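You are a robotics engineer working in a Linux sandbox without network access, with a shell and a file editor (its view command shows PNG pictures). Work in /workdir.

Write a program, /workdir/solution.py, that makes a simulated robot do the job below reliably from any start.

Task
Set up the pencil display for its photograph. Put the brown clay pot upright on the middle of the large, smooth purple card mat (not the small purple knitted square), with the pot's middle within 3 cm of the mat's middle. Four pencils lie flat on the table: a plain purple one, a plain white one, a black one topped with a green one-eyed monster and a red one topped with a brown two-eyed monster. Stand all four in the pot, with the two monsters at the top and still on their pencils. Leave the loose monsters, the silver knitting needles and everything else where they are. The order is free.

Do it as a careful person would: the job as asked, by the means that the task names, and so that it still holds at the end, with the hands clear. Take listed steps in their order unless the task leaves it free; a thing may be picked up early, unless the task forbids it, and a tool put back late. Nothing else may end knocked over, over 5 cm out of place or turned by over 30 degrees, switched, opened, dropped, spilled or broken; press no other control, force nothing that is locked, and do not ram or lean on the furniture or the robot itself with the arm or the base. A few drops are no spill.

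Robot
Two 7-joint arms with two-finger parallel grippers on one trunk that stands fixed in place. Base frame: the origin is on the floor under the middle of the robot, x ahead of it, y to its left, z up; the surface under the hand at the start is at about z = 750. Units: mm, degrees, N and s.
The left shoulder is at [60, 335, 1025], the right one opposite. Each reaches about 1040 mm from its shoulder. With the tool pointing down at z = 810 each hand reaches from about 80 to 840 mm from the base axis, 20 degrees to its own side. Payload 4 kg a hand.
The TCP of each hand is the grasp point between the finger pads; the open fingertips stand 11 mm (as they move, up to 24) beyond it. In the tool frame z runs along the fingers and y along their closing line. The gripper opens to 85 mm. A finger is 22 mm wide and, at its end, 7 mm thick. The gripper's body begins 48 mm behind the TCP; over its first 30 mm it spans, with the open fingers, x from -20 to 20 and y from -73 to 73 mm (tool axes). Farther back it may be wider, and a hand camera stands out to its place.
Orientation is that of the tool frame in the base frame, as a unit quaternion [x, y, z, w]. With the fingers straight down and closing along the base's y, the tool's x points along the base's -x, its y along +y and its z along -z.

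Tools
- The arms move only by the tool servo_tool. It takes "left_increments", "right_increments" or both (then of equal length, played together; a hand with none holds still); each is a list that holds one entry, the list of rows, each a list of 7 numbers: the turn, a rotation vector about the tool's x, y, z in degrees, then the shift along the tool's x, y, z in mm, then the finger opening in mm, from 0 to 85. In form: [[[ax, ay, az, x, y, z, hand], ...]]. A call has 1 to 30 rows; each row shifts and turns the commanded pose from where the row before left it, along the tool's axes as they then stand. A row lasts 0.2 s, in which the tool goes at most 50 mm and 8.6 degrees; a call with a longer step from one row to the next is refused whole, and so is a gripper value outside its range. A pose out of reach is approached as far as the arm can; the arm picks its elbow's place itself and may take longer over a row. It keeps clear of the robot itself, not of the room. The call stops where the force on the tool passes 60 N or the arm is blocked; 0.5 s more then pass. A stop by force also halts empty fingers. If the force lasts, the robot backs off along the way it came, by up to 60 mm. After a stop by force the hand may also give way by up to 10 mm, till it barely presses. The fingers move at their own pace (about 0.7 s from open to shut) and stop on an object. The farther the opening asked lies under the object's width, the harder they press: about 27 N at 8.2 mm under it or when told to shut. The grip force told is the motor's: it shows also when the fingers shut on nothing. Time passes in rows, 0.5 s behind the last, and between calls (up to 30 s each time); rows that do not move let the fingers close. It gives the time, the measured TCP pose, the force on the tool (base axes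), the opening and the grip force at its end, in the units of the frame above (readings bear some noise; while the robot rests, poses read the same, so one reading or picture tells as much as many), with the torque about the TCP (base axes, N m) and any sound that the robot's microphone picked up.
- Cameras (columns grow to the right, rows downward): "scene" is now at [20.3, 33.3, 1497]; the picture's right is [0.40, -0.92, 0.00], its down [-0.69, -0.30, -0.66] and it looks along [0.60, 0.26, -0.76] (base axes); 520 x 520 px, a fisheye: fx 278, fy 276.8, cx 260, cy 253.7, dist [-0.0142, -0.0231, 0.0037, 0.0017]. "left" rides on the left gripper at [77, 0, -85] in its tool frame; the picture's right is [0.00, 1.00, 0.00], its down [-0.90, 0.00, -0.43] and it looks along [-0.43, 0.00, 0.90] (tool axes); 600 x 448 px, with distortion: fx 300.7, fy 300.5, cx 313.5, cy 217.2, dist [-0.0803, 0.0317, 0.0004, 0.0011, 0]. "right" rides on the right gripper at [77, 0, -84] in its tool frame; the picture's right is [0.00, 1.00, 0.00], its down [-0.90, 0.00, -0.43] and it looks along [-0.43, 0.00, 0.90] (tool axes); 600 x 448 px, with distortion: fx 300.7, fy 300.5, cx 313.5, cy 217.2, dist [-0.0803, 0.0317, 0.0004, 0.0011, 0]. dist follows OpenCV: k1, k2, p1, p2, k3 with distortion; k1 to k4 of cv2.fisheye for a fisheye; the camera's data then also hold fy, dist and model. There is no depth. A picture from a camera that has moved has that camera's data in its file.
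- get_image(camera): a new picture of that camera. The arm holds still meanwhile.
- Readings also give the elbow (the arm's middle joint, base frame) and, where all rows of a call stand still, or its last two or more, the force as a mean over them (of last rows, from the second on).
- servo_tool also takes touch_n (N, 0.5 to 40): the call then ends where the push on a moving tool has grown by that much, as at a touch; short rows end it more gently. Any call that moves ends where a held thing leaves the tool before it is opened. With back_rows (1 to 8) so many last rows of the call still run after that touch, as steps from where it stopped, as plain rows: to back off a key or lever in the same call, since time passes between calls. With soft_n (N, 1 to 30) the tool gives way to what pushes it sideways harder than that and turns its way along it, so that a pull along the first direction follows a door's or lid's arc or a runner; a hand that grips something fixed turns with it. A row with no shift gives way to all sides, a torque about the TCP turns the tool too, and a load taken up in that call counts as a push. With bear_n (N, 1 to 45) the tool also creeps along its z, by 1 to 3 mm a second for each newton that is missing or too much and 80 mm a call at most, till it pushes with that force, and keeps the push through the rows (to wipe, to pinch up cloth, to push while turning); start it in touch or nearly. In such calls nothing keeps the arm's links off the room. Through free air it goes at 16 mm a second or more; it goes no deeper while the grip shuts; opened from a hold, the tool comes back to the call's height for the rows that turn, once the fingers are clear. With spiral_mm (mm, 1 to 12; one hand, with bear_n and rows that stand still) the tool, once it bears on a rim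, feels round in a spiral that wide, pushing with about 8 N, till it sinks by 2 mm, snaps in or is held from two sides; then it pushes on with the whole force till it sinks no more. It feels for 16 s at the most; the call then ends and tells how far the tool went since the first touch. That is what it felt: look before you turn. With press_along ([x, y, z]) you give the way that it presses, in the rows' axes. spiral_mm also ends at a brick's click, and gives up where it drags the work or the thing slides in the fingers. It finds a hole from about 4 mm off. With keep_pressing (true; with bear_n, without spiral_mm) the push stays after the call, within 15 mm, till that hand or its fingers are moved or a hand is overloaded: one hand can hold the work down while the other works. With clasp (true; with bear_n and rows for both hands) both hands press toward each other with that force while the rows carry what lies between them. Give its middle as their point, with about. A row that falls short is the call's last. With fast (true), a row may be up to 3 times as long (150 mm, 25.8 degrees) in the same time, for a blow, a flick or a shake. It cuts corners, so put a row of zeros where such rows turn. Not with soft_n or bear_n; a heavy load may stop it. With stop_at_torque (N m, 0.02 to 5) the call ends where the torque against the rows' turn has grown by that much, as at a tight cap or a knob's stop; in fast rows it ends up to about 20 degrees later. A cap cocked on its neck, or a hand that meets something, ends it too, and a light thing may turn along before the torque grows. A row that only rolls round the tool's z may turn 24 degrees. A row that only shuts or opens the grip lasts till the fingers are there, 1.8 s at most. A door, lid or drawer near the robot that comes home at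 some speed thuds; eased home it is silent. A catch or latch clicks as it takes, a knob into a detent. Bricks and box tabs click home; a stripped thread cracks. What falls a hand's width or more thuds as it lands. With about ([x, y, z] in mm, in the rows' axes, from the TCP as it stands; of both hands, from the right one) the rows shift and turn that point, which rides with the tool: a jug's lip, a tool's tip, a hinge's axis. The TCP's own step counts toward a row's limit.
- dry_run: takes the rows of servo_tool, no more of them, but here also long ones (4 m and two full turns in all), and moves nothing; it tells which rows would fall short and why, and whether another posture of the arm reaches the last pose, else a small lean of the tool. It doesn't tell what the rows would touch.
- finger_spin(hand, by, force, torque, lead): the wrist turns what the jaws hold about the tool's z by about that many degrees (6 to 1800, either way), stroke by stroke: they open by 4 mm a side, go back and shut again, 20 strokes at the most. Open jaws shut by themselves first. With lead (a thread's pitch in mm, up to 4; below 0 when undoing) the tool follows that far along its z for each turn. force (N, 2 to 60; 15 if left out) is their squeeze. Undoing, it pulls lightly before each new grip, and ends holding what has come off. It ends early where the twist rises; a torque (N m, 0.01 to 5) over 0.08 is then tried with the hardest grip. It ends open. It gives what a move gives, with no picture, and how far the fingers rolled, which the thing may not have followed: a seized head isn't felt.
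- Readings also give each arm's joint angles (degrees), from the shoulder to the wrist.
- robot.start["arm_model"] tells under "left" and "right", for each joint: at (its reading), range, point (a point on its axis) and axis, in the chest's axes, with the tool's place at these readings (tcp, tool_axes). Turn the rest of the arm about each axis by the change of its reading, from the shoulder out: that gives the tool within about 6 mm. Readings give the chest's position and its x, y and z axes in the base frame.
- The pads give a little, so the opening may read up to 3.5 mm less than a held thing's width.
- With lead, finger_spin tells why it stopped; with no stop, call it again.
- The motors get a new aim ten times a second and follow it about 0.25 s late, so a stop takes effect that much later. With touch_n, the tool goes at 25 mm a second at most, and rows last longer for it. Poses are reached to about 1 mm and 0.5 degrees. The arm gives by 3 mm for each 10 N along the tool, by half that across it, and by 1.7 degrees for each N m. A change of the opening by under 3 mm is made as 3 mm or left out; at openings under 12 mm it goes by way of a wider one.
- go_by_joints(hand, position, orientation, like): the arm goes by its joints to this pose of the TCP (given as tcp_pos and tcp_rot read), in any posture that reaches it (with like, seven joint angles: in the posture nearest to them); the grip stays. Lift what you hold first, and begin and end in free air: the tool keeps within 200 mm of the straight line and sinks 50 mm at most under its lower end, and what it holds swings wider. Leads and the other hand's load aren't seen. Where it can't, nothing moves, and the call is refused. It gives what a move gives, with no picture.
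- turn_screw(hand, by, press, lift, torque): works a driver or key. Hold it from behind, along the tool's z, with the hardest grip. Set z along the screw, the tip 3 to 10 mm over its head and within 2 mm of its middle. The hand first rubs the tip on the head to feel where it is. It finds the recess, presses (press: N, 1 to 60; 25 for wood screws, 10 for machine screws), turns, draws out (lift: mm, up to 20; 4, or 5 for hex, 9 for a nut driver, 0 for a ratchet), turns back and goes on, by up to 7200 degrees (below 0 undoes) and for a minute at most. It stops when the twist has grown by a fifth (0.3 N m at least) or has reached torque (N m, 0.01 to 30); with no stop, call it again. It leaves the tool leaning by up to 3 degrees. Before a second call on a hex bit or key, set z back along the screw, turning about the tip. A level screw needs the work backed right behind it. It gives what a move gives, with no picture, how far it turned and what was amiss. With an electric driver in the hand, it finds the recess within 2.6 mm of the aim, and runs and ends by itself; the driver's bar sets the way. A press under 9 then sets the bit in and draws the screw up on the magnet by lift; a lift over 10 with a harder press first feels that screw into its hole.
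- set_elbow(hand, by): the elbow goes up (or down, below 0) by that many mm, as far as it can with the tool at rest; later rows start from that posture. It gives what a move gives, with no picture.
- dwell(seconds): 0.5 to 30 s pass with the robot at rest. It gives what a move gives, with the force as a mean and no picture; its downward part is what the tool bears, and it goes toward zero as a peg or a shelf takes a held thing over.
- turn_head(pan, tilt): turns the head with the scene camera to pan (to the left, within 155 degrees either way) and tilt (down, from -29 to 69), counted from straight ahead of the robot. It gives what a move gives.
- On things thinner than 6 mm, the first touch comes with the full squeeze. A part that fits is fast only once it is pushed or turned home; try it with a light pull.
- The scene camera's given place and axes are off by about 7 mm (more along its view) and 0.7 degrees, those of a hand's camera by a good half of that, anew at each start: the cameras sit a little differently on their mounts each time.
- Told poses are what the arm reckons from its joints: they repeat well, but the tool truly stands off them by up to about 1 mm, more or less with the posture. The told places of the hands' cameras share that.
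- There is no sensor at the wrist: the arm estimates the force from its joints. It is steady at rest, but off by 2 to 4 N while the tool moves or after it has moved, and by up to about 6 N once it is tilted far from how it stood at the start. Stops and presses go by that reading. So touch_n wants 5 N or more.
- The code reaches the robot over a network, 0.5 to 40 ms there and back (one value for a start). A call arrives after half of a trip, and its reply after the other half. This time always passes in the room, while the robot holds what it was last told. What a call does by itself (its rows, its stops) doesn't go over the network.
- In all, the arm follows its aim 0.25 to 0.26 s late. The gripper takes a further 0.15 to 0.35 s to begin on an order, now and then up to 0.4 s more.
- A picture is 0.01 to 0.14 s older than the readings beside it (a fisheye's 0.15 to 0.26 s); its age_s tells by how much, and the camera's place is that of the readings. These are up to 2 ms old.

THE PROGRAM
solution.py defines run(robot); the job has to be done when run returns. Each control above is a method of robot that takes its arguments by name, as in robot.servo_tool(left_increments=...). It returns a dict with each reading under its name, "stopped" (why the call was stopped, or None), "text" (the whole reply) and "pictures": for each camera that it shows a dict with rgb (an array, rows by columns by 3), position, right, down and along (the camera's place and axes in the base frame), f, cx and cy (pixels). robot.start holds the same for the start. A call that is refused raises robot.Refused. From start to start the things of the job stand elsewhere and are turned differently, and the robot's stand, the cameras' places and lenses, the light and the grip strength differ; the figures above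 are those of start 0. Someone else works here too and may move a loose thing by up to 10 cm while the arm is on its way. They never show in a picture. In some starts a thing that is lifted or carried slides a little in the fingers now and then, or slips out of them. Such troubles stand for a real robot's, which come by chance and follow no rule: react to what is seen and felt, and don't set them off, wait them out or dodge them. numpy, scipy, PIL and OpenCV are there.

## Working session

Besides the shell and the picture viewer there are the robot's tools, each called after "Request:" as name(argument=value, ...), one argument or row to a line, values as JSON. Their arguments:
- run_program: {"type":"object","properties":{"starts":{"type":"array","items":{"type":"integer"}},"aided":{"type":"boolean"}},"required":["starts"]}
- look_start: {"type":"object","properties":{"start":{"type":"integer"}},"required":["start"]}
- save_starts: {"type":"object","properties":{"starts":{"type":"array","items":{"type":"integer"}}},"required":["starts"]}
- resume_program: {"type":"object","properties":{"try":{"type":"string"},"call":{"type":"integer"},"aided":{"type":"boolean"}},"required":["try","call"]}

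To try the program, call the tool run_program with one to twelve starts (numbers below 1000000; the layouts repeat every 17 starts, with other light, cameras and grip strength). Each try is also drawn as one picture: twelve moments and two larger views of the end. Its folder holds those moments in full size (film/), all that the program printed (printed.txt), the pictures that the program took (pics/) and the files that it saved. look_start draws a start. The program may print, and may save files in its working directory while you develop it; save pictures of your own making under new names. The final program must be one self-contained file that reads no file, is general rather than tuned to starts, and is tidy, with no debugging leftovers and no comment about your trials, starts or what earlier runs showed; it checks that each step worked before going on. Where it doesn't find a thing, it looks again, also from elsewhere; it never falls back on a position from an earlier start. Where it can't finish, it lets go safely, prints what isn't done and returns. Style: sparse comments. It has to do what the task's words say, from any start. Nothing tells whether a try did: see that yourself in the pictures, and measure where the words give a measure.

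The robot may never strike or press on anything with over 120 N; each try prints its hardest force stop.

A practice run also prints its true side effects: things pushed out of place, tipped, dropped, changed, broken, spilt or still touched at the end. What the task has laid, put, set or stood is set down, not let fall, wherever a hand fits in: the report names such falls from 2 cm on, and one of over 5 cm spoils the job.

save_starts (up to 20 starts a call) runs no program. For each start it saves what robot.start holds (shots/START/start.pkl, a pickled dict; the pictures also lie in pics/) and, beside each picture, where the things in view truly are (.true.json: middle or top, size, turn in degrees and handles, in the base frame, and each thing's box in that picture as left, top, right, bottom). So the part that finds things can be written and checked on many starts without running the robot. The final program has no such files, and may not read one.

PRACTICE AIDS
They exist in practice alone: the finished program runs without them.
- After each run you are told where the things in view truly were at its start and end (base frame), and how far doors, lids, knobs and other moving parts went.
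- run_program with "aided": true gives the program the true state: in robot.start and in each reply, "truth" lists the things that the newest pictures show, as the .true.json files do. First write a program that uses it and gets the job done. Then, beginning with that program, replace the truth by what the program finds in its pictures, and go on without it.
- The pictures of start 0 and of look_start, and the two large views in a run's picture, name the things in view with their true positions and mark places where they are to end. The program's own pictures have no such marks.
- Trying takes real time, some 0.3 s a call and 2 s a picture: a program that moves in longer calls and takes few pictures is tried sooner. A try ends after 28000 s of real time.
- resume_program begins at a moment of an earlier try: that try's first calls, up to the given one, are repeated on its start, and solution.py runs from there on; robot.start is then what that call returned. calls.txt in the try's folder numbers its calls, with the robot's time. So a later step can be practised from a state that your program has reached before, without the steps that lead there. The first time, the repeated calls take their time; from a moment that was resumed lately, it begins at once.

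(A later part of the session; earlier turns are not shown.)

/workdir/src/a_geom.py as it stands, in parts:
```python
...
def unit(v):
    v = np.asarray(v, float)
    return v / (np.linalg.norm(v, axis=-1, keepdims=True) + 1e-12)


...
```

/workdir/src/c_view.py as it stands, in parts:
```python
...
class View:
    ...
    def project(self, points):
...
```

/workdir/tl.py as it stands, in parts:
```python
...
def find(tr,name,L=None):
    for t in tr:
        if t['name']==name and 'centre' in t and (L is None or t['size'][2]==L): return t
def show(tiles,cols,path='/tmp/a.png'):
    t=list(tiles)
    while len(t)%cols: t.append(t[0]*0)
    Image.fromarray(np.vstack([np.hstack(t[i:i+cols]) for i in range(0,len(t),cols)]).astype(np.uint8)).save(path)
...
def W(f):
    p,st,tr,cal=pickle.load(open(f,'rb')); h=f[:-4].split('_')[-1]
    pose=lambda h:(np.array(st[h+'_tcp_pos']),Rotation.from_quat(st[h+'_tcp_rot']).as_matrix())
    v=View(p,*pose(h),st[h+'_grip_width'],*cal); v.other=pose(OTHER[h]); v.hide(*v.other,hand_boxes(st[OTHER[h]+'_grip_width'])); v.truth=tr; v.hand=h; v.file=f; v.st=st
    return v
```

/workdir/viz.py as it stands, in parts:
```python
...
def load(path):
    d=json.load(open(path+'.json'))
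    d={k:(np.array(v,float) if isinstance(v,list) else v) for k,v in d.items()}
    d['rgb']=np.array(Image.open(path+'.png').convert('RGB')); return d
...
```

```bash
cd /workdir && cat > t_w.py <<'E'
from tl import *
tiles=[]
for a in sys.argv[1:]:
    r,n=a.split(':'); f=glob.glob(f'runs/{r}/{int(n):03d}_*')[0]
    v=W(f); t=find(v.truth,'blunt pencil',160); c=np.array(t['centre']); ax=v.other[1][:,0]; ac=unit(np.cross(ax,c-v.eye))
    print(f,pickle.load(open(f,'rb'))[3][1]*100)
    for s in(-50,-20,60):
        px=v.project(c+s*ax+np.arange(-8,9,2.)[:,None]*ac).round().astype(int); print(s,*v.picture['rgb'][px[:,1],px[:,0]])
    p=v.project(c); tiles.append(cv2.resize(cv2.getRectSubPix(v.picture['rgb'],(200,200),(float(p[0]),float(p[1]))),None,fx=2,fy=2))
show(tiles,4)
E
python t_w.py 011_start5:22 011_start5:23 011_start11:19 011_start11:20
```

```text
runs/011_start5/022_see_held_left.pkl [-5.3  1.5]
-50 [216 235 254] [219 238 254] [224 240 253] [196 202 200] [136 134 126] [131 130 123] [167 174 177] [225 241 254] [225 242 255]
-20 [229 250 255] [232 250 255] [234 250 255] [216 224 223] [138 139 133] [122 123 121] [146 152 156] [237 253 255] [237 255 255]
60 [246 253 254] [246 255 254] [246 255 255] [225 233 233] [148 152 149] [129 129 128] [149 144 134] [241 234 209] [255 251 220]
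runs/011_start5/023_see_held_left.pkl [-5.3  1.5]
-50 [255 255 234] [255 255 236] [255 255 248] [255 255 249] [208 208 199] [151 145 137] [163 156 142] [255 255 233] [255 255 231]
-20 [252 252 228] [255 255 231] [255 255 240] [255 255 247] [202 200 191] [156 153 144] [171 168 153] [255 255 230] [254 254 230]
60 [255 255 233] [254 255 231] [255 255 237] [255 255 244] [212 216 208] [161 163 157] [159 156 144] [219 213 193] [255 255 229]
runs/011_start11/019_see_held_left.pkl [5.1 0.3]
-50 [231 230 247] [230 230 246] [241 236 244] [234 224 221] [173 158 146] [153 136 125] [164 153 151] [237 231 243] [244 242 255]
-20 [248 245 255] [249 245 254] [255 251 255] [250 239 237] [172 154 143] [157 140 130] [171 156 153] [251 246 253] [251 248 254]
60 [255 255 255] [255 255 255] [255 251 251] [208 198 193] [161 145 137] [152 131 121] [219 193 167] [254 233 200] [255 244 205]
runs/011_start11/020_see_held_left.pkl [5.1 0.3]
-50 [255 255 228] [255 255 229] [255 255 236] [255 250 238] [211 192 178] [186 165 152] [224 208 190] [255 255 228] [255 255 227]
-20 [254 252 223] [255 253 227] [255 255 235] [255 251 241] [216 197 183] [186 166 152] [228 214 194] [255 252 225] [255 253 224]
60 [254 251 219] [255 254 227] [255 254 236] [237 225 217] [192 174 165] [181 161 151] [227 207 185] [255 251 219] [255 250 218]
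```

View /tmp/a.png

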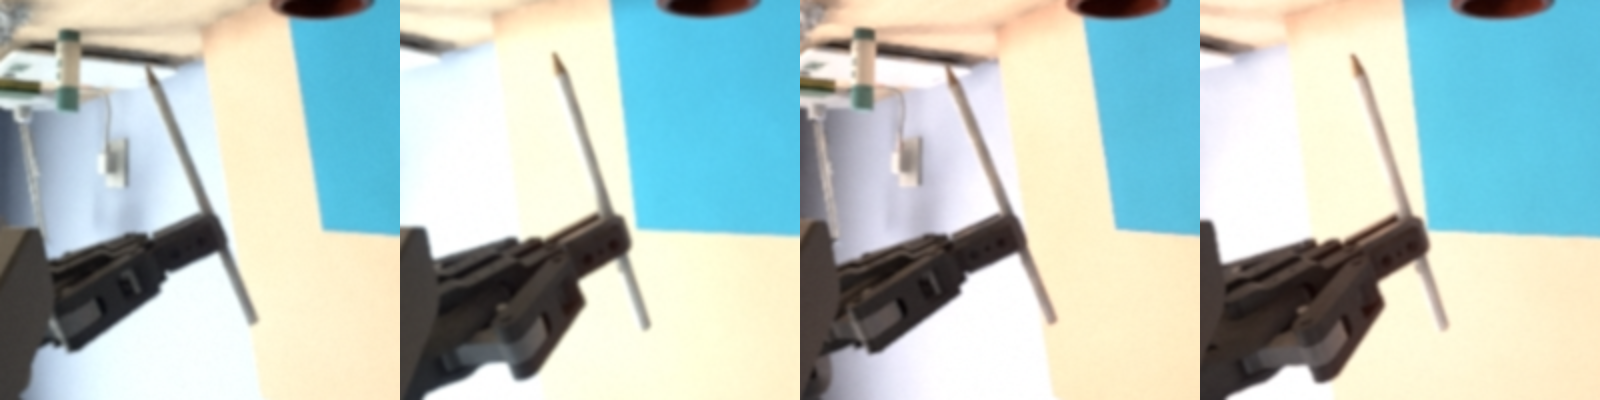

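```bash
cd /workdir && wc -l src/*.py && cat src/a_geom.py src/b_rig.py
```

```text
  164 src/a_geom.py
  162 src/b_rig.py
  121 src/c_view.py
  242 src/d_find.py
  189 src/e_plan.py
  391 src/f_job.py
  123 src/x_aided.py
   42 src/z_dbg.py
 1434 total
"""Stand four pencils in the clay pot, on the middle of the purple mat."""
import itertools
from dataclasses import dataclass

import cv2
import numpy as np
from scipy import ndimage, optimize
from scipy.spatial.transform import Rotation

HANDS = ("left", "right")
SIDE = {"left": 1, "right": -1}
OTHER = {"left": "right", "right": "left"}
TABLE = 750.0
OPEN = 85.0
CAMERA = np.array([77.0, 0.0, -84.5])
UP = np.array([0.0, 0.0, 1.0])


def unit(v):
    v = np.asarray(v, float)
    return v / (np.linalg.norm(v, axis=-1, keepdims=True) + 1e-12)


def turn(axis, degrees):
    return Rotation.from_euler(axis, degrees, degrees=True).as_matrix()


def bearing(degrees):
    a = np.radians(degrees)
    return np.stack([np.cos(a), np.sin(a), np.zeros_like(a)], -1)


def azimuth(v):
    return np.degrees(np.arctan2(v[..., 1], v[..., 0]))


def wrap(degrees):
    return (degrees + 180) % 360 - 180


def angle_between(frame, other):
    return np.degrees(Rotation.from_matrix(frame.T @ other).magnitude())


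def at_height(xy, z):
    return np.array([xy[0], xy[1], z], float)


def tool_frame(heading, lean, camera_up=True):
    """The fingers lean from straight down toward the heading and close level."""
    frame = turn("z", heading) @ turn("y", 180 - lean)
    return frame @ turn("z", 180) if camera_up else frame


def finger_reach(opening):
    """How far the fingertips stand beyond the TCP."""
    return 24.0 - 57.2 + np.sqrt(57.2 ** 2 - (opening / 2 - 5.5) ** 2)


def hand_boxes(opening):
    """Low and high corners of boxes round the hand, in the tool frame, mirrored in y."""
    w, tip = opening / 2, finger_reach(opening)
    return np.array([
        [[-11, w, tip - 38], [11, w + 9, tip]],
        [[-15, w, tip - 60], [15, w + 22, tip - 34]],
        [[-20, w / 2, -50], [20, w + 40, tip - 48]],
        [[-20, 0, -100], [20, 62 + w / 4, -48]],
        [[-42, 0, -330], [42, 42, -95]],
        [[40, 0, -120], [99, 16, -81]],
        [[-56, 0, -121], [0, 19, -81]],
        [[35, 0, -182], [82, 47, -138]]], float)


def hand_corners(opening):
    corners = np.array([c for box in hand_boxes(opening) for c in itertools.product(*box.T)])
    return np.unique(np.vstack([corners, corners * [1, -1, 1]]), axis=0)


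def hand_gap(points, position, frame, opening):
    """Distance from each of the points to the hand."""
    local = (points - position) @ frame
    local[..., 1] = np.abs(local[..., 1])
    boxes = hand_boxes(opening)
    out = np.maximum(boxes[:, 0] - local[..., None, :], local[..., None, :] - boxes[:, 1])
    return np.linalg.norm(np.maximum(out, 0), axis=-1).min(-1)


class Kinematics:
    """One arm's joint chain; angles are in degrees, many postures at a time."""

    def __init__(self, start, hand):
        model = start["arm_model"][hand]
        axes, origin = np.array(start["chest axes"]).T, np.array(start["chest position"])
        self.rest = np.array(model["at"])
        self.low, self.high = np.array(model["range"]).T
        self.points = np.array(model["point"]) @ axes.T + origin
        self.axes = unit(np.array(model["axis"]) @ axes.T)
        self.skew = np.cross(np.eye(3), self.axes[:, None])
        self.tcp = axes @ model["tcp"] + origin
        self.frame = axes @ np.array(model["tool_axes"]).T

    def forward(self, q):
        angle = np.radians(np.atleast_2d(q) - self.rest)[..., None, None]
        steps = np.eye(3) + np.sin(angle) * self.skew + (1 - np.cos(angle)) * (self.skew @ self.skew)
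        rot, shift = np.tile(np.eye(3), (len(steps), 1, 1)), np.zeros((len(steps), 3))
        joints, axes = [], []
        for j in range(7):
            joints.append(rot @ self.points[j] + shift)
            axes.append(rot @ self.axes[j])
            rot = rot @ steps[:, j]
            shift = joints[-1] - rot @ self.points[j]
        return rot @ self.tcp + shift, rot @ self.frame, np.stack(joints, 1), np.stack(axes, 1)

    def inverse(self, position, frame, seeds, rounds=30):
        q = np.array(np.atleast_2d(seeds), float)
        for _ in range(rounds):
            tcp, rot, joints, axes = self.forward(q)
            twist = Rotation.from_matrix(frame @ rot.transpose(0, 2, 1)).as_rotvec()
            error = np.c_[(position - tcp) / 300, twist]
            jac = np.concatenate([np.cross(axes, tcp[:, None] - joints) / 300, axes], 2)
            gram = jac.transpose(0, 2, 1) @ jac + 5e-4 * np.eye(6)
            step = np.degrees(jac @ np.linalg.solve(gram, error[..., None]))[..., 0]
            step /= np.maximum(1, np.abs(step).max(1, keepdims=True) / 25)
            q = np.clip(q + step, self.low, self.high)
        return q, np.linalg.norm(error, axis=1) < 3e-3

    def steer(self, q, positions):
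        """Bends shoulder and elbow so that each posture has the TCP at its position."""
        q, free = q.copy(), [0, 1, 3]
        for _ in range(8):
            tcp, _, joints, axes = self.forward(q)
            jac = np.cross(axes, tcp[:, None] - joints)[:, free]
            gram = jac.transpose(0, 2, 1) @ jac + 2500 * np.eye(3)
            step = np.degrees(jac @ np.linalg.solve(gram, (positions - tcp)[..., None]))[..., 0]
            q[:, free] = np.clip(q[:, free] + np.clip(step, -15, 15), [-170, -120, 8], [170, 120, 140])
        return q

    def strain(self, q):
        """Grows near joint limits, with a stretched arm and with a low or swung-out elbow."""
        q = np.atleast_2d(q)
        margin = np.minimum(q - self.low, self.high - q)
        elbow = self.forward(q)[2][:, 3]
        return (np.maximum(0, np.array([25, 25, 25, 18, 25, 20, 25]) - margin) ** 2).sum(1) * 0.2 \
            + np.maximum(0, 25 - q[:, 3]) + 0.25 * np.abs(q[:, 2] + 35) + 0.15 * np.maximum(0, np.abs(q[:, 4]) - 80) \
            + 0.3 * np.maximum(0, 1130 - elbow[:, 2]) + 0.3 * np.maximum(0, np.abs(elbow[:, 1]) - 470)

    def postures(self, poses, near=None):
        """Postures for the first pose from which the later ones follow, as (cost, q), best first."""
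        seeds = np.array([[0, 45, j3, 90, j5, j6, j7] for j3 in (-55, -35, -10)
                          for j5 in (-110, 0, 110) for j6 in (-50, 50) for j7 in (-110, 0, 110)], float)
        if near is not None:
            seeds = np.vstack([seeds, near])
        first, good = self.inverse(*poses[0], seeds)
        first = first[good & (first[:, 1] > -20) & (np.abs(first[:, 2]) < 100)]
        if not len(first):
            return []
        q, cost = first, self.strain(first)
        for pose in poses[1:]:
            after, good = self.inverse(*pose, q, 12)
            swing = np.maximum(0, np.abs(after - q).max(1) - 40)
            q, cost = after, np.maximum(cost, self.strain(after) + swing + 1e3 * ~good)
        if near is not None:
            cost = cost + 0.05 * np.abs(first - near).max(1)
        return [(cost[i], first[i]) for i in np.argsort(cost) if cost[i] < 150]


class Trouble(Exception):
    """A step did not work; the job is looked at afresh."""


class Rig:
    """Moves the arms and keeps their latest readings."""

    def __init__(self, robot):
        self.robot = robot
        self.state = dict(robot.start)
        self.arms = {h: Kinematics(robot.start, h) for h in HANDS}
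        self.opening = {h: 85.0 for h in HANDS}
        self.load = {h: np.zeros((0, 3)) for h in HANDS}
        self.wall, self.middle = 880.0, 0.0
        self.tall = None

    def call(self, control, **arguments):
        reply = getattr(self.robot, control)(**arguments)
        self.state.update(reply)
        return reply

    def pose(self, hand):
        frame = Rotation.from_quat(self.state[hand + "_tcp_rot"]).as_matrix()
        return np.array(self.state[hand + "_tcp_pos"], float), frame

    def joints(self, hand):
        return np.array(self.state[hand + "_joint angles"], float)

    def width(self, hand):
        return self.state[hand + "_grip_width"]

    def rows(self, hand, rows, **options):
        rows = [[float(v) for v in row] for row in rows]
        for i in range(0, len(rows), 30):
            reply = self.call("servo_tool", **{hand + "_increments": [rows[i:i + 30]]}, **options)
            if reply["stopped"]:
                log('   stopped:', reply["stopped"][:90]) #DBG
                return reply["stopped"]
        return None

    def glide(self, hand, position, frame=None, pace=25.0, **options):
        """A straight move; gives the reason if it was stopped."""
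        here, rot = self.pose(hand)
        twist = Rotation.from_matrix(rot.T @ (rot if frame is None else frame)).as_rotvec(degrees=True)
        count = int(max(1, np.ceil(np.linalg.norm(position - here) / pace),
                        np.ceil(np.linalg.norm(twist) / min(6.0, pace / 3))))
        rows = []
        for _ in range(count):
            rows.append([*twist / count, *(position - here) @ rot / count, self.opening[hand]])
            rot = rot @ Rotation.from_rotvec(twist / count, degrees=True).as_matrix()
        return self.rows(hand, rows, **options)

    def shift(self, hand, by, **options):
        return self.glide(hand, self.pose(hand)[0] + by, **options)

    def lower(self, hand, height):
        """Goes straight down till something is touched, at most to this height."""
        return self.glide(hand, at_height(self.pose(hand)[0], height), pace=3, touch_n=5)

    def grip(self, hand, opening):
        if opening != self.opening[hand]:
            self.opening[hand] = float(opening)
            self.rows(hand, [[0, 0, 0, 0, 0, 0, opening]] * 3)
        return self.width(hand)

    def outline(self, hand, q):
        """Points on the hand and its load, and along the arm, for each posture."""
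        tcp, rot, joints, _ = self.arms[hand].forward(q)
        local = np.vstack([hand_corners(self.width(hand)), self.load[hand]])
        share = np.linspace(0, 1, 6)[:, None, None, None]
        links = share * joints[:, [1, 3, 5]] + (1 - share) * np.stack(
            [joints[:, 3], joints[:, 5], tcp - 90 * rot[:, :, 2]], 1)
        links = links.transpose(1, 0, 2, 3).reshape(len(tcp), -1, 3)
        return tcp[:, None] + local @ rot.transpose(0, 2, 1), links

    def clearance(self, hand, q):
        """Least room, for each posture, to the things on the table, the backdrop and the other arm."""
        corners, links = self.outline(hand, q)
        points = np.concatenate([corners, links - 50 * UP], 1)
        x, y, z = np.moveaxis(points, -1, 0)
        room = np.minimum(z - TABLE - np.interp(np.abs(y - self.middle), [330, 400], [60, 220]), self.wall - 10 - x)
        room = np.minimum(room, np.hypot(x, y) - 90)
        if self.tall is not None:
            beside = np.linalg.norm(points[..., :2] - self.tall, axis=-1) - 115
            room = np.minimum(room, np.maximum(beside, z - TABLE - 200))
        return np.minimum(room.min(1), self.arm_gap(hand, corners, links))

    def arm_gap(self, hand, corners, links):
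        far_corners, far_links = self.outline(OTHER[hand], self.joints(OTHER[hand]))
        return np.min([np.linalg.norm(mine[:, :, None] - theirs, axis=-1).min((1, 2)) - radius - far_radius - 40
                       for mine, radius in ((corners, 0), (links, 50))
                       for theirs, far_radius in ((far_corners[0], 0), (far_links[0], 50))], 0)

    def routes(self, hand, start, goal):
        """Yields lists of postures that lead from start to goal in free air."""
        arm = self.arms[hand]
        ends = arm.forward([start, goal])[0]
        count = int(max(np.abs(goal - start).max() / 5, np.linalg.norm(ends[1] - ends[0]) / 20)) + 3
        share = np.linspace(0, 1, count)[:, None]
        arch = np.minimum(1, 4 * np.minimum(share, 1 - share))
        for bulge in ([0, 0, 0], [0, 0, 40], [-50, 30, 40], [0, 60, 40], [0, 0, 100], [-90, 60, 100],
                      [60, 0, 100], [-60, 120, 160]):
            line = ends[0] + share * (ends[1] - ends[0]) + arch * bulge * [1, SIDE[hand], 1]
            path = start + share * (goal - start)
            path[1:-1] = arm.steer(path[1:-1], line[1:-1])
            room = self.clearance(hand, path)
            if (room < np.minimum(0, np.minimum(room[0] + 150 * share, room[-1] + 150 * (1 - share)))[:, 0] - 8).any():
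                continue
            tcp, stops = arm.forward(path)[0], [0]
            while stops[-1] < count - 1:
                i = stops[-1]
                for j in range(count - 1, i, -1):
                    direct = np.linspace(path[i], path[j], j - i + 1)
                    stray = np.linalg.norm(arm.forward(direct)[0] - tcp[i:j + 1], axis=1)
                    if (stray < np.clip(room[i:j + 1], 12, 45)).all():
                        break
                stops.append(j)
            yield list(path[stops[1:]])

    def follow(self, hand, route, pose):
        for q in route:
            tcp, rot = pose if q is route[-1] else (v[0] for v in self.arms[hand].forward(q)[:2])
            reply = self.call("go_by_joints", hand=hand, position=[float(v) for v in tcp],
                              orientation=Rotation.from_matrix(rot).as_quat().tolist(), like=q.tolist())
            if reply["stopped"]:
                raise Trouble(f"the {hand} arm was stopped: {reply['stopped']}")

    def try_travel(self, hand, poses):
        position, frame = self.pose(hand)
        distance, angle = np.linalg.norm(position - poses[0][0]), angle_between(frame, poses[0][1])
        if distance < 30 and angle < 12:
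            return distance < 4 and angle < 1.5 or not self.glide(hand, *poses[0])
        tried = []
        for _, goal in self.arms[hand].postures(poses, self.joints(hand)):
            if len(tried) == 3 or any(np.abs(goal - q).max() < 20 for q in tried):
                continue
            tried.append(goal)
            far = self.arm_gap(hand, *self.outline(hand, goal))[0]
            if far < -10:
                log('   goal near other arm', far) #DBG
                continue
            for route in itertools.islice(self.routes(hand, self.joints(hand), goal), 3):
                try:
                    self.follow(hand, route, poses[0])
                    log('   t%.0f'%self.state['time'], hand, 'travel', np.round(poses[0][0]), len(route), np.round(self.joints(hand)), 'dq%.0f far%.0f'%(np.abs(self.joints(hand)-goal).max(),far)) #DBG
                    return True
                except self.robot.Refused as refusal:
                    log('   REFUSED', refusal, np.round(route), far) #DBG
                    break
        return False

    def park(self, hand):
        pose = np.array([430, SIDE[hand] * 340, 1090.0]), tool_frame(0, 0)
        return np.linalg.norm(self.pose(hand)[0] - pose[0]) > 10 and self.try_travel(hand, [pose])

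    def travel(self, hand, *poses):
        """Goes by joints to the first pose, in a posture from which the later ones can be reached."""
        if not (self.try_travel(hand, poses)
                or not len(self.load[OTHER[hand]]) and self.park(OTHER[hand]) and self.try_travel(hand, poses)):
            raise Trouble(f"the {hand} arm finds no free way")
```

```bash
cd /workdir && cat src/c_view.py src/d_find.py
```

```text
def ramp(value, zero, one):
    return np.clip((value - zero) / (one - zero), 0, 1)


def band(value, *corners):
    return ramp(value, *corners[:2]) * ramp(value, corners[3], corners[2])


def grid(*axes):
    return np.stack(np.meshgrid(*axes, indexing="ij"), -1).reshape(-1, len(axes))


def search(score, best, *stages):
    """Ever finer grid searches round the best point; a stage gives (span, step) for each number."""
    for stage in stages:
        trials = best + grid(*[np.arange(-span, span + 1e-6, step) for span, step in stage])
        scores = np.concatenate([score(trials[i:i + 4000]) for i in range(0, len(trials), 4000)])
        best = trials[np.argmax(scores)]
    return best, scores.max()


def colour_masks(rgb, tint):
    """For each stuff, how much each pixel looks like it; red and blue are log ratios to green."""
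    logs = np.log(rgb + 6)
    red, blue = logs[..., 0] - logs[..., 1] - tint[0], logs[..., 2] - logs[..., 1] - tint[1]
    light, least = logs.max(-1), rgb.min(-1)
    violet = ramp(blue, 0.25, 0.45)
    wood = band(red, -0.05, 0.02, 0.22, 0.3) * band(blue, -0.36, -0.27, -0.07, -0.03) * ramp(light, 4.2, 4.6)
    glare = ramp(light, 5.5, 5.54) * ramp(least, 170, 190)
    mat = violet * band(red, 0, 0.1, 0.28, 0.35)
    plain = ramp(red, -0.4, -0.12) * ramp(light, 4.3, 4.8) * ramp(red + blue, 0.35, 0.15)
    neutral, ivory = (cv2.morphologyEx(plain * band(blue - red, *hues), cv2.MORPH_OPEN, np.ones((3, 3)))
                      for hues in ((-0.32, 0.02, 0.1, 0.3), (-0.31, -0.19, -0.03, 0.12)))
    pale = 2.5 * (np.log(least + 6) - 0.25 * np.log(262 - least))
    bare = np.maximum(np.maximum(wood, glare), mat)
    clay = band(red, 0.3, 0.45, 0.95, 1.2) * band(blue, -0.7, -0.5, 0, 0.1) * ramp(light, 5.35, 5.1)
    backing = np.maximum(np.maximum(bare, violet), ramp(red, -0.1, -0.5))
    return {
        "light": light, "mat": mat, "bare": bare, "clay": clay, "pot": 0.4 * clay - 0.6 * backing,
        "white": 1.5 * neutral, "ivory": 1.3 * ivory, "cool": 5 * neutral, "pale": pale,
        "purple": ramp(red + blue, 0.1, 0.55) * ramp(blue, 0.1, 0.25) * ramp(red, -0.35, -0.1)
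        + violet * ramp(red, 0.22, 0.36),
        "red": 1.3 * ramp(red, 0.25, 0.8) * band(blue, -0.35, -0.2, 0.2, 0.35) * ramp(light, 3.7, 4.2),
        "black": 1.3 * ramp(light, 4.9, 4.1) * band(red, -0.9, -0.6, 0.2, 0.4) * band(blue, -0.4, -0.25, 0.25, 0.4),
        "green": band(red, -0.35, -0.22, 0.02, 0.1) * ramp(blue, -0.25, -0.38),
        "brown": band(red, 0.08, 0.18, 0.5, 0.65) * band(blue, -0.1, 0, 0.28, 0.4) * ramp(light, 4.9, 4.5)}


def colour_cast(views):
    """How far the table's hue in these views is from that of pale wood."""
    rgb = np.vstack([cv2.blur(view.picture["rgb"], (5, 5)).reshape(-1, 3) for view in views]).astype(float)
    logs = np.log(rgb[(rgb.max(1) < 235) & (rgb.min(1) > 100)] + 6)
    cast = logs[:, [0, 2]] - logs[:, [1]] - [0.12, -0.15]
    cast = cast[(np.abs(cast) < 0.13).all(1)]
    return np.median(cast, 0).astype(np.float32) if len(cast) > 2000 else np.zeros(2, np.float32)


class View:
    """A hand camera's picture, with the pose and opening of the hand that took it."""

    def __init__(self, picture, tcp, frame, opening, offset=(0, 0, 0), tint=(0, 0), aim=(0, 0, 0)):
        self.picture, self.tcp, self.frame = picture, tcp, frame
        swivel = Rotation.from_rotvec(frame @ aim)
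        self.eye = tcp + swivel.apply(picture["position"] + frame @ offset - tcp)
        self.axes = swivel.apply([picture["right"], picture["down"], picture["along"]])
        self.masks = colour_masks(cv2.GaussianBlur(picture["rgb"].astype(np.float32), (0, 0), 0.7), tint)
        self.masks["seen"] = np.ones(picture["rgb"].shape[:2], np.float32)
        self.hide(tcp, frame, hand_boxes(opening)[:4])

    def project(self, points):
        x, y, z = np.moveaxis((points - self.eye) @ self.axes.T, -1, 0)
        x, y = x / np.maximum(z, 1), y / np.maximum(z, 1)
        r2 = np.minimum(x * x + y * y, 3)
        k1, k2, p1, p2, k3 = self.picture["dist"]
        gain = 1 + r2 * (k1 + r2 * (k2 + r2 * k3))
        u = x * gain + 2 * p1 * x * y + p2 * (r2 + 2 * x * x)
        v = y * gain + 2 * p2 * x * y + p1 * (r2 + 2 * y * y)
        pixels = np.stack([self.picture["f"] * u + self.picture["cx"], self.picture["fy"] * v + self.picture["cy"]], -1)
        return np.clip(pixels, -9999, 9999).astype(np.float32)

    def sample(self, name, points):
        """A mask's values where the points appear; zero outside the picture."""
        pixels = self.project(points).reshape(-1, 2)
        padded = np.pad(pixels, ((0, -len(pixels) % 1024), (0, 0))).reshape(-1, 1024, 2)
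        values = cv2.remap(self.masks[name], padded, None, cv2.INTER_LINEAR)
        return values.ravel()[:len(pixels)].reshape(points.shape[:-1])

    def hide(self, tcp, frame, boxes):
        """Marks what a hand's boxes cover as not seen."""
        for box, mirror in itertools.product(boxes, (1, -1)):
            corners = tcp + grid(*box.T) * [1, mirror, 1] @ frame.T
            if ((corners - self.eye) @ self.axes[2] > 5).all():
                cv2.fillConvexPoly(self.masks["seen"], cv2.convexHull(self.project(corners).round().astype(np.int32)), 0)


def mount_error(views):
    """How far the camera sits from its told place (tool frame), from where it sees the open pads' edges."""
    edges = np.array([[[7, 0, 0], [-7, 0, 0]], [[-11, 0, -33], [-11, 0, -6]],
                      [[11, 1, -3.2], [11, 5, -3.2]], [[-11, 0.3, -36.5], [-11, 1.7, -36.5]]])
    points = np.linspace(edges[:, 0], edges[:, 1], 8).reshape(-1, 3) + [0, OPEN / 2, finger_reach(OPEN)]
    outward = np.tile(unit([[0, -1, 1], [-1, -1, 0], [1, 0, 1], [-1, 0, -1]]), (8, 1))
    points, outward = (np.vstack([v, v * [1, -1, 1]]) for v in (points, outward))

    def contrast(offsets, reach):
        total = 0
        for view in views:
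            light, dark = (np.exp(view.sample("light", view.tcp + (points + side * outward - offsets[:, None])
                                              @ view.frame.T)) for side in (reach, -reach))
            total = total + np.tanh((light - dark) / 120).mean(1)
        return total

    rough, _ = search(lambda offsets: contrast(offsets, 1.0), np.zeros(3), [(12, 1.0)] * 3)
    return search(lambda offsets: contrast(offsets, 0.5), rough, [(1.5, 0.25)] * 3)[0]


def aim_error(view, seen, known):
    """The turn of the camera about the TCP (tool frame) that puts a point where it is known to be."""
    seen = view.eye + unit(seen - view.eye) * np.linalg.norm(known - view.eye)
    return np.cross(unit(seen - view.tcp), unit(known - view.tcp)) @ view.frame


POT_HEIGHT, POT_WIDTH, POT_FLOOR, POT_MOUTH = 65.0, 65.0, 5.0, 23.0
POT_RINGS = ((1, 28.5), (25, 32.0), (64, 31.5))
MAT_SIZE = (160.0, 290.0)
MONSTER = 29.0
NEAR_EDGE = 220.0


@dataclass(frozen=True)
class Pencil:
    """Lengths count from the point; a lying pencil rises toward its monster."""
    colour: str
    cone: float
    shaft: float
    grip: float
    hand: str
    azimuth: float
    monster: str = ""
    rise: float = 0.0

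    @property
    def lying_masks(self):
        return [["cool", "pale"]] if self.colour == "white" else [[self.colour]]

    @property
    def held_masks(self):
        return [["white"], ["ivory"], ["pale"]] if self.colour == "white" else [[self.colour]]

    @property
    def release(self):
        """The opening at which the fingers are clear of it."""
        return 50 if self.monster else 30


PENCILS = (Pencil("white", 11, 160, 100, "right", 10), Pencil("purple", 11, 150, 95, "left", 10),
           Pencil("black", 15, 94, 80, "left", -65, "green", 8), Pencil("red", 15, 119, 100, "right", 80, "brown", 6))


def ring(radius, height, count=24):
    return radius * bearing(np.arange(count) * 360 / count) + height * UP


def table_grid(middle, span, step):
    steps = np.arange(-span, span + 1, step)
    return at_height(middle, TABLE) + grid(steps, steps, [0])


def find_mat(view):
    """The mat's middle, if the view shows a purple rectangle of its size."""
    points = table_grid(view.eye + [200, 0, 0], 500, 3)
    side = round(len(points) ** 0.5)
    purple = ndimage.binary_opening((view.sample("mat", points) > 0.5).reshape(side, side), iterations=2)
    labels, count = ndimage.label(ndimage.binary_closing(purple, iterations=4))
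    for label in range(1, count + 1):
        patch = points[labels.ravel() == label, :2].astype(np.float32)
        middle, size, _ = cv2.minAreaRect(patch)
        if (np.abs(np.sort(size) - MAT_SIZE) < 22).all() and len(patch) * 9 > 0.5 * np.prod(MAT_SIZE):
            return at_height(middle, TABLE)
    return None


def pot_outline(view, foot):
    """Points on the outline of a pot standing there, from its foot, and their outward directions."""
    body = np.vstack([ring(radius, height, 48) for height, radius in POT_RINGS])
    points = body[cv2.convexHull(view.project(foot + body), returnPoints=False)[:, 0]]
    rays, spokes = unit(foot + points - view.eye), points - points.mean(0)
    return points, unit(spokes - rays * (spokes * rays).sum(1, keepdims=True))


def clay_share(view, feet):
    body = np.vstack([ring(24, 60, 8), ring(12, 35, 4), ring(20, 45, 6)])
    return view.sample("clay", feet[:, None] + body).mean(1)


def fit_pot(view, foot, sink=0):
    """The foot of the upright pot whose outline fits best near here, up to sink higher or lower, or None."""
    def contrast(feet, points, outward):
        inside, outside = feet[:, None] + points - outward, feet[:, None] + points + outward
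        seen = view.sample("seen", outside)
        edge = seen * (view.sample("pot", inside) - view.sample("pot", outside))
        return edge.sum(1) / np.maximum(seen.sum(1), 24)

    for reach, stage in ((4.0, [(30, 3), (30, 3), (sink, 5)]), (2.0, [(4, 0.5), (4, 0.5), (min(sink, 5), 1)])):
        points, outward = pot_outline(view, foot)
        foot, score = search(lambda feet: contrast(feet, points, reach * outward), foot, stage)
    fit_pot.last = (round(float(score), 2), round(float(clay_share(view, foot[None])[0]), 2)) #DBG
    return foot if score > 0.36 and clay_share(view, foot[None])[0] > 0.5 else None


def find_pot(view, middle, span):
    spots = table_grid(middle, span, 8)
    fill = clay_share(view, spots)
    for _ in range(3):
        spot = spots[np.argmax(fill)]
        fill[np.linalg.norm(spots - spot, axis=1) < 60] = -1
        foot = fit_pot(view, spot)
        if foot is not None:
            return foot
    return None


def cross_bearings(sightings):
    """The place on the table that agrees best with (view, place) pairs; bearings count more than ranges."""
    rays = [unit((place - view.eye)[:2]) for view, place in sightings]
    weights = [np.eye(2) - 0.9 * np.outer(ray, ray) for ray in rays]
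    total = sum(weight @ place[:2] for weight, (_, place) in zip(weights, sightings))
    return at_height(np.linalg.solve(sum(weights), total), TABLE)


def ridge(view, masks, points, axes):
    """How clearly a pencil-wide stripe runs through the points, from -1 to 1, in all masks of any group."""
    across = unit(np.cross(axes, points - view.eye))

    def stripe(mask):
        far, left, right, beyond = (view.sample(mask, points + side * across) for side in (-5.5, -1.8, 1.8, 5.5))
        return (left + right) / 2 - np.maximum(far, beyond)

    return np.clip(np.max([np.min([stripe(mask) for mask in group], 0) for group in masks], 0), -1, 1)


def monster_share(view, pencil, tips, axes):
    """How much monster shows round the pencils' tops."""
    spots = np.vstack([np.zeros(3), 13 * view.axes[:2], -13 * view.axes[:2]])
    return view.sample(pencil.monster, (tips + (pencil.shaft + MONSTER) * axes)[:, None] + spots).mean(1)


def pencil_fit(view, pencil, masks, tips, axes, begin=0):
    """For each guess: a score to climb, the stripe's mean clearness and how much of the shaft is seen."""
    along = np.linspace(max(begin, pencil.cone) + 1, pencil.shaft - 1, 22)
    beyond = [pencil.cone - 5, -6] * (not begin) + [pencil.shaft + 4, pencil.shaft + 14] * (not pencil.monster)
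    points = tips[:, None] + np.r_[along, beyond][:, None] * axes[:, None]
    seen = view.sample("seen", points)
    stripe = ridge(view, masks, points, axes[:, None]) * seen
    stripe, extra, seen = stripe[:, :22].sum(1), np.maximum(stripe[:, 22:], 0).sum(1), seen[:, :22].sum(1)
    score = (stripe - 0.25 * seen - extra) / 22
    if pencil.monster:
        score = score + 0.3 * monster_share(view, pencil, tips, axes)
    return score, stripe / np.maximum(seen, 1), seen / 22


def point_darkness(view, tip, axis):
    """How clearly a thin dark point shows at this end of a pencil."""
    across = unit(np.cross(axis, tip - view.eye))
    light = view.sample("light", tip + np.arange(0, 7.0)[:, None, None] * axis + np.arange(-5, 5.1, 0.5)[:, None] * across)
    return (np.minimum(light[:, :-12], light[:, 12:]) - light[:, 6:-6]).mean(0).max()


def fit_lying(view, pencil, point, heading, at, slide):
    """The best pencil lying near this point, which is about `at` from its tip: (score, tip, axis), or None."""
    masks, rise = pencil.lying_masks, np.radians(pencil.rise)

    def lines(trials):
        axes = bearing(heading + trials[:, 2]) * np.cos(rise) + np.sin(rise) * UP
        tips = point + trials[:, [1]] * bearing(heading + 90) - (at + trials[:, [0]]) * axes
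        tips[:, 2] = TABLE + 3.8 - 18 * rise
        return tips, axes

    best, score = search(lambda trials: pencil_fit(view, pencil, masks, *lines(trials))[0], np.zeros(3),
                         [(slide, 6), (8, 2), (6, 2)], [(min(slide, 6), 1), (2, 0.5), (2, 0.5)])
    tips, axes = lines(best[None])
    _, clear, seen = pencil_fit(view, pencil, masks, tips, axes)
    fit_lying.last.append((round(float(score),2), round(float(clear[0]),2), round(float(seen[0]),2))) #DBG
    topped = not pencil.monster or monster_share(view, pencil, tips, axes)[0] > 0.3
    return (score, tips[0], axes[0]) if clear[0] > 0.42 and seen[0] > 0.4 and topped else None


fit_lying.last = [] #DBG


def find_lying(view, pencil, middle, span):
    """The best pencil lying anywhere round this middle: (score, tip, axis), or None."""
    masks = pencil.lying_masks
    spots = table_grid(middle, span, 3) + (3.8 + pencil.rise * 0.7) * UP
    spots = spots[view.sample("seen", spots) * view.sample(pencil.colour, spots) * (spots[:, 0] > NEAR_EDGE) > 0.3]
    if not len(spots):
        return None
    spots = spots[np.argsort(-ridge(view, masks, spots[:, None], bearing(np.arange(0, 180, 45))).max(1))[:500]]
    headings = np.arange(0, 180, 4)
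    axes = bearing(headings)[:, None]
    points = spots[:, None, None] + np.linspace(-35, 35, 8)[:, None] * axes
    strength = (ridge(view, masks, points, axes) * view.sample("seen", points)).mean(-1)
    found = []
    for _ in range(3):
        spot, way = np.unravel_index(np.argmax(strength), strength.shape)
        if strength[spot, way] < 0.25:
            break
        strength[np.linalg.norm(spots - spots[spot], axis=1) < 70] = -1
        for flip in (0, 180):
            fit = fit_lying(view, pencil, spots[spot], headings[way] + flip, pencil.shaft / 2, 66)
            if fit:
                found.append((fit[0] + (0 if pencil.monster else point_darkness(view, *fit[1:]) / 2), *fit[1:]))
    return max(found, key=lambda fit: fit[0], default=None)


def find_held(view, pencil, tcp, frame, known):
    """Tip and axis, in the tool frame, of the pencil between the pads, or None; known is how it was last."""
    pinch = known[0] - known[1] * known[0][0] / known[1][0]
    pinch[2] = np.clip(pinch[2], 8, 22)
    reach = (pinch - known[0]) @ known[1]

    def lines(trials):
        axes = Rotation.from_rotvec(trials[:, [0]] * [0, 1, 0], degrees=True).apply(known[1])
        return pinch + trials[:, [1]] * np.cross(axes, [0, 1, 0]) - (reach + trials[:, [2]]) * axes, axes

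    def fit(trials):
        tips, axes = lines(trials)
        return pencil_fit(view, pencil, pencil.held_masks, tcp + tips @ frame.T, axes @ frame.T)

    best, score = search(lambda trials: fit(trials)[0] - np.abs(trials) @ [3e-4, 2e-3, 1e-3], np.zeros(3),
                     [(99, 3), (24, 3), (72, 12)], [(3, 1), (3, 1), (12, 4)], [(1, 0.5), (1, 0.5), (4, 1)])
    _, clear, seen = fit(best[None])
    find_held.last = (best, round(float(score), 2), round(float(clear[0]), 2), round(float(seen[0]), 2)) #DBG
    return tuple(v[0] for v in lines(best[None])) if clear[0] > 0.35 and seen[0] > 0.2 else None


def find_standing(views, pencil, pot):
    """Tip and axis of the pencil if it stands in the pot, or None."""
    def lines(trials):
        feet, mouths = (pot + np.c_[trials[:, i:i + 2], np.full(len(trials), height)]
                        for i, height in ((0, POT_FLOOR), (2, POT_HEIGHT)))
        axes = unit(mouths - feet)
        return feet + trials[:, [4]] * axes, axes

    def fit(trials):
        return np.array([pencil_fit(view, pencil, [[pencil.colour]], *lines(trials), begin=72) for view in views])

    def score(trials):
        inside = np.maximum(np.hypot(*trials[:, :2].T), np.hypot(*trials[:, 2:4].T)) < POT_MOUTH
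        scores = np.full(len(trials), -9.0)
        if inside.any():
            scores[inside] = fit(trials[inside])[:, 0].mean(0) - 3e-3 * np.abs(trials[inside, 4])
        return scores

    best, quality = search(score, np.zeros(5), [(20, 5)] * 2 + [(21, 3)] * 2 + [(0, 1)],
                     [(3, 1.5)] * 2 + [(2, 1)] * 2 + [(12, 4)])
    tips, axes = lines(best[None])
    clear = fit(best[None])[:, 1, 0]
    share = np.array([monster_share(view, pencil, tips, axes)[0] if pencil.monster else 0 for view in views])
    find_standing.last = (best, round(float(quality), 2), (clear * 100).round(), (share * 100).round()) #DBG
    stands = share.max() > 0.6 and quality > 0.35 if pencil.monster else clear.max() > 0.4
    return (tips[0], axes[0]) if stands else None
```

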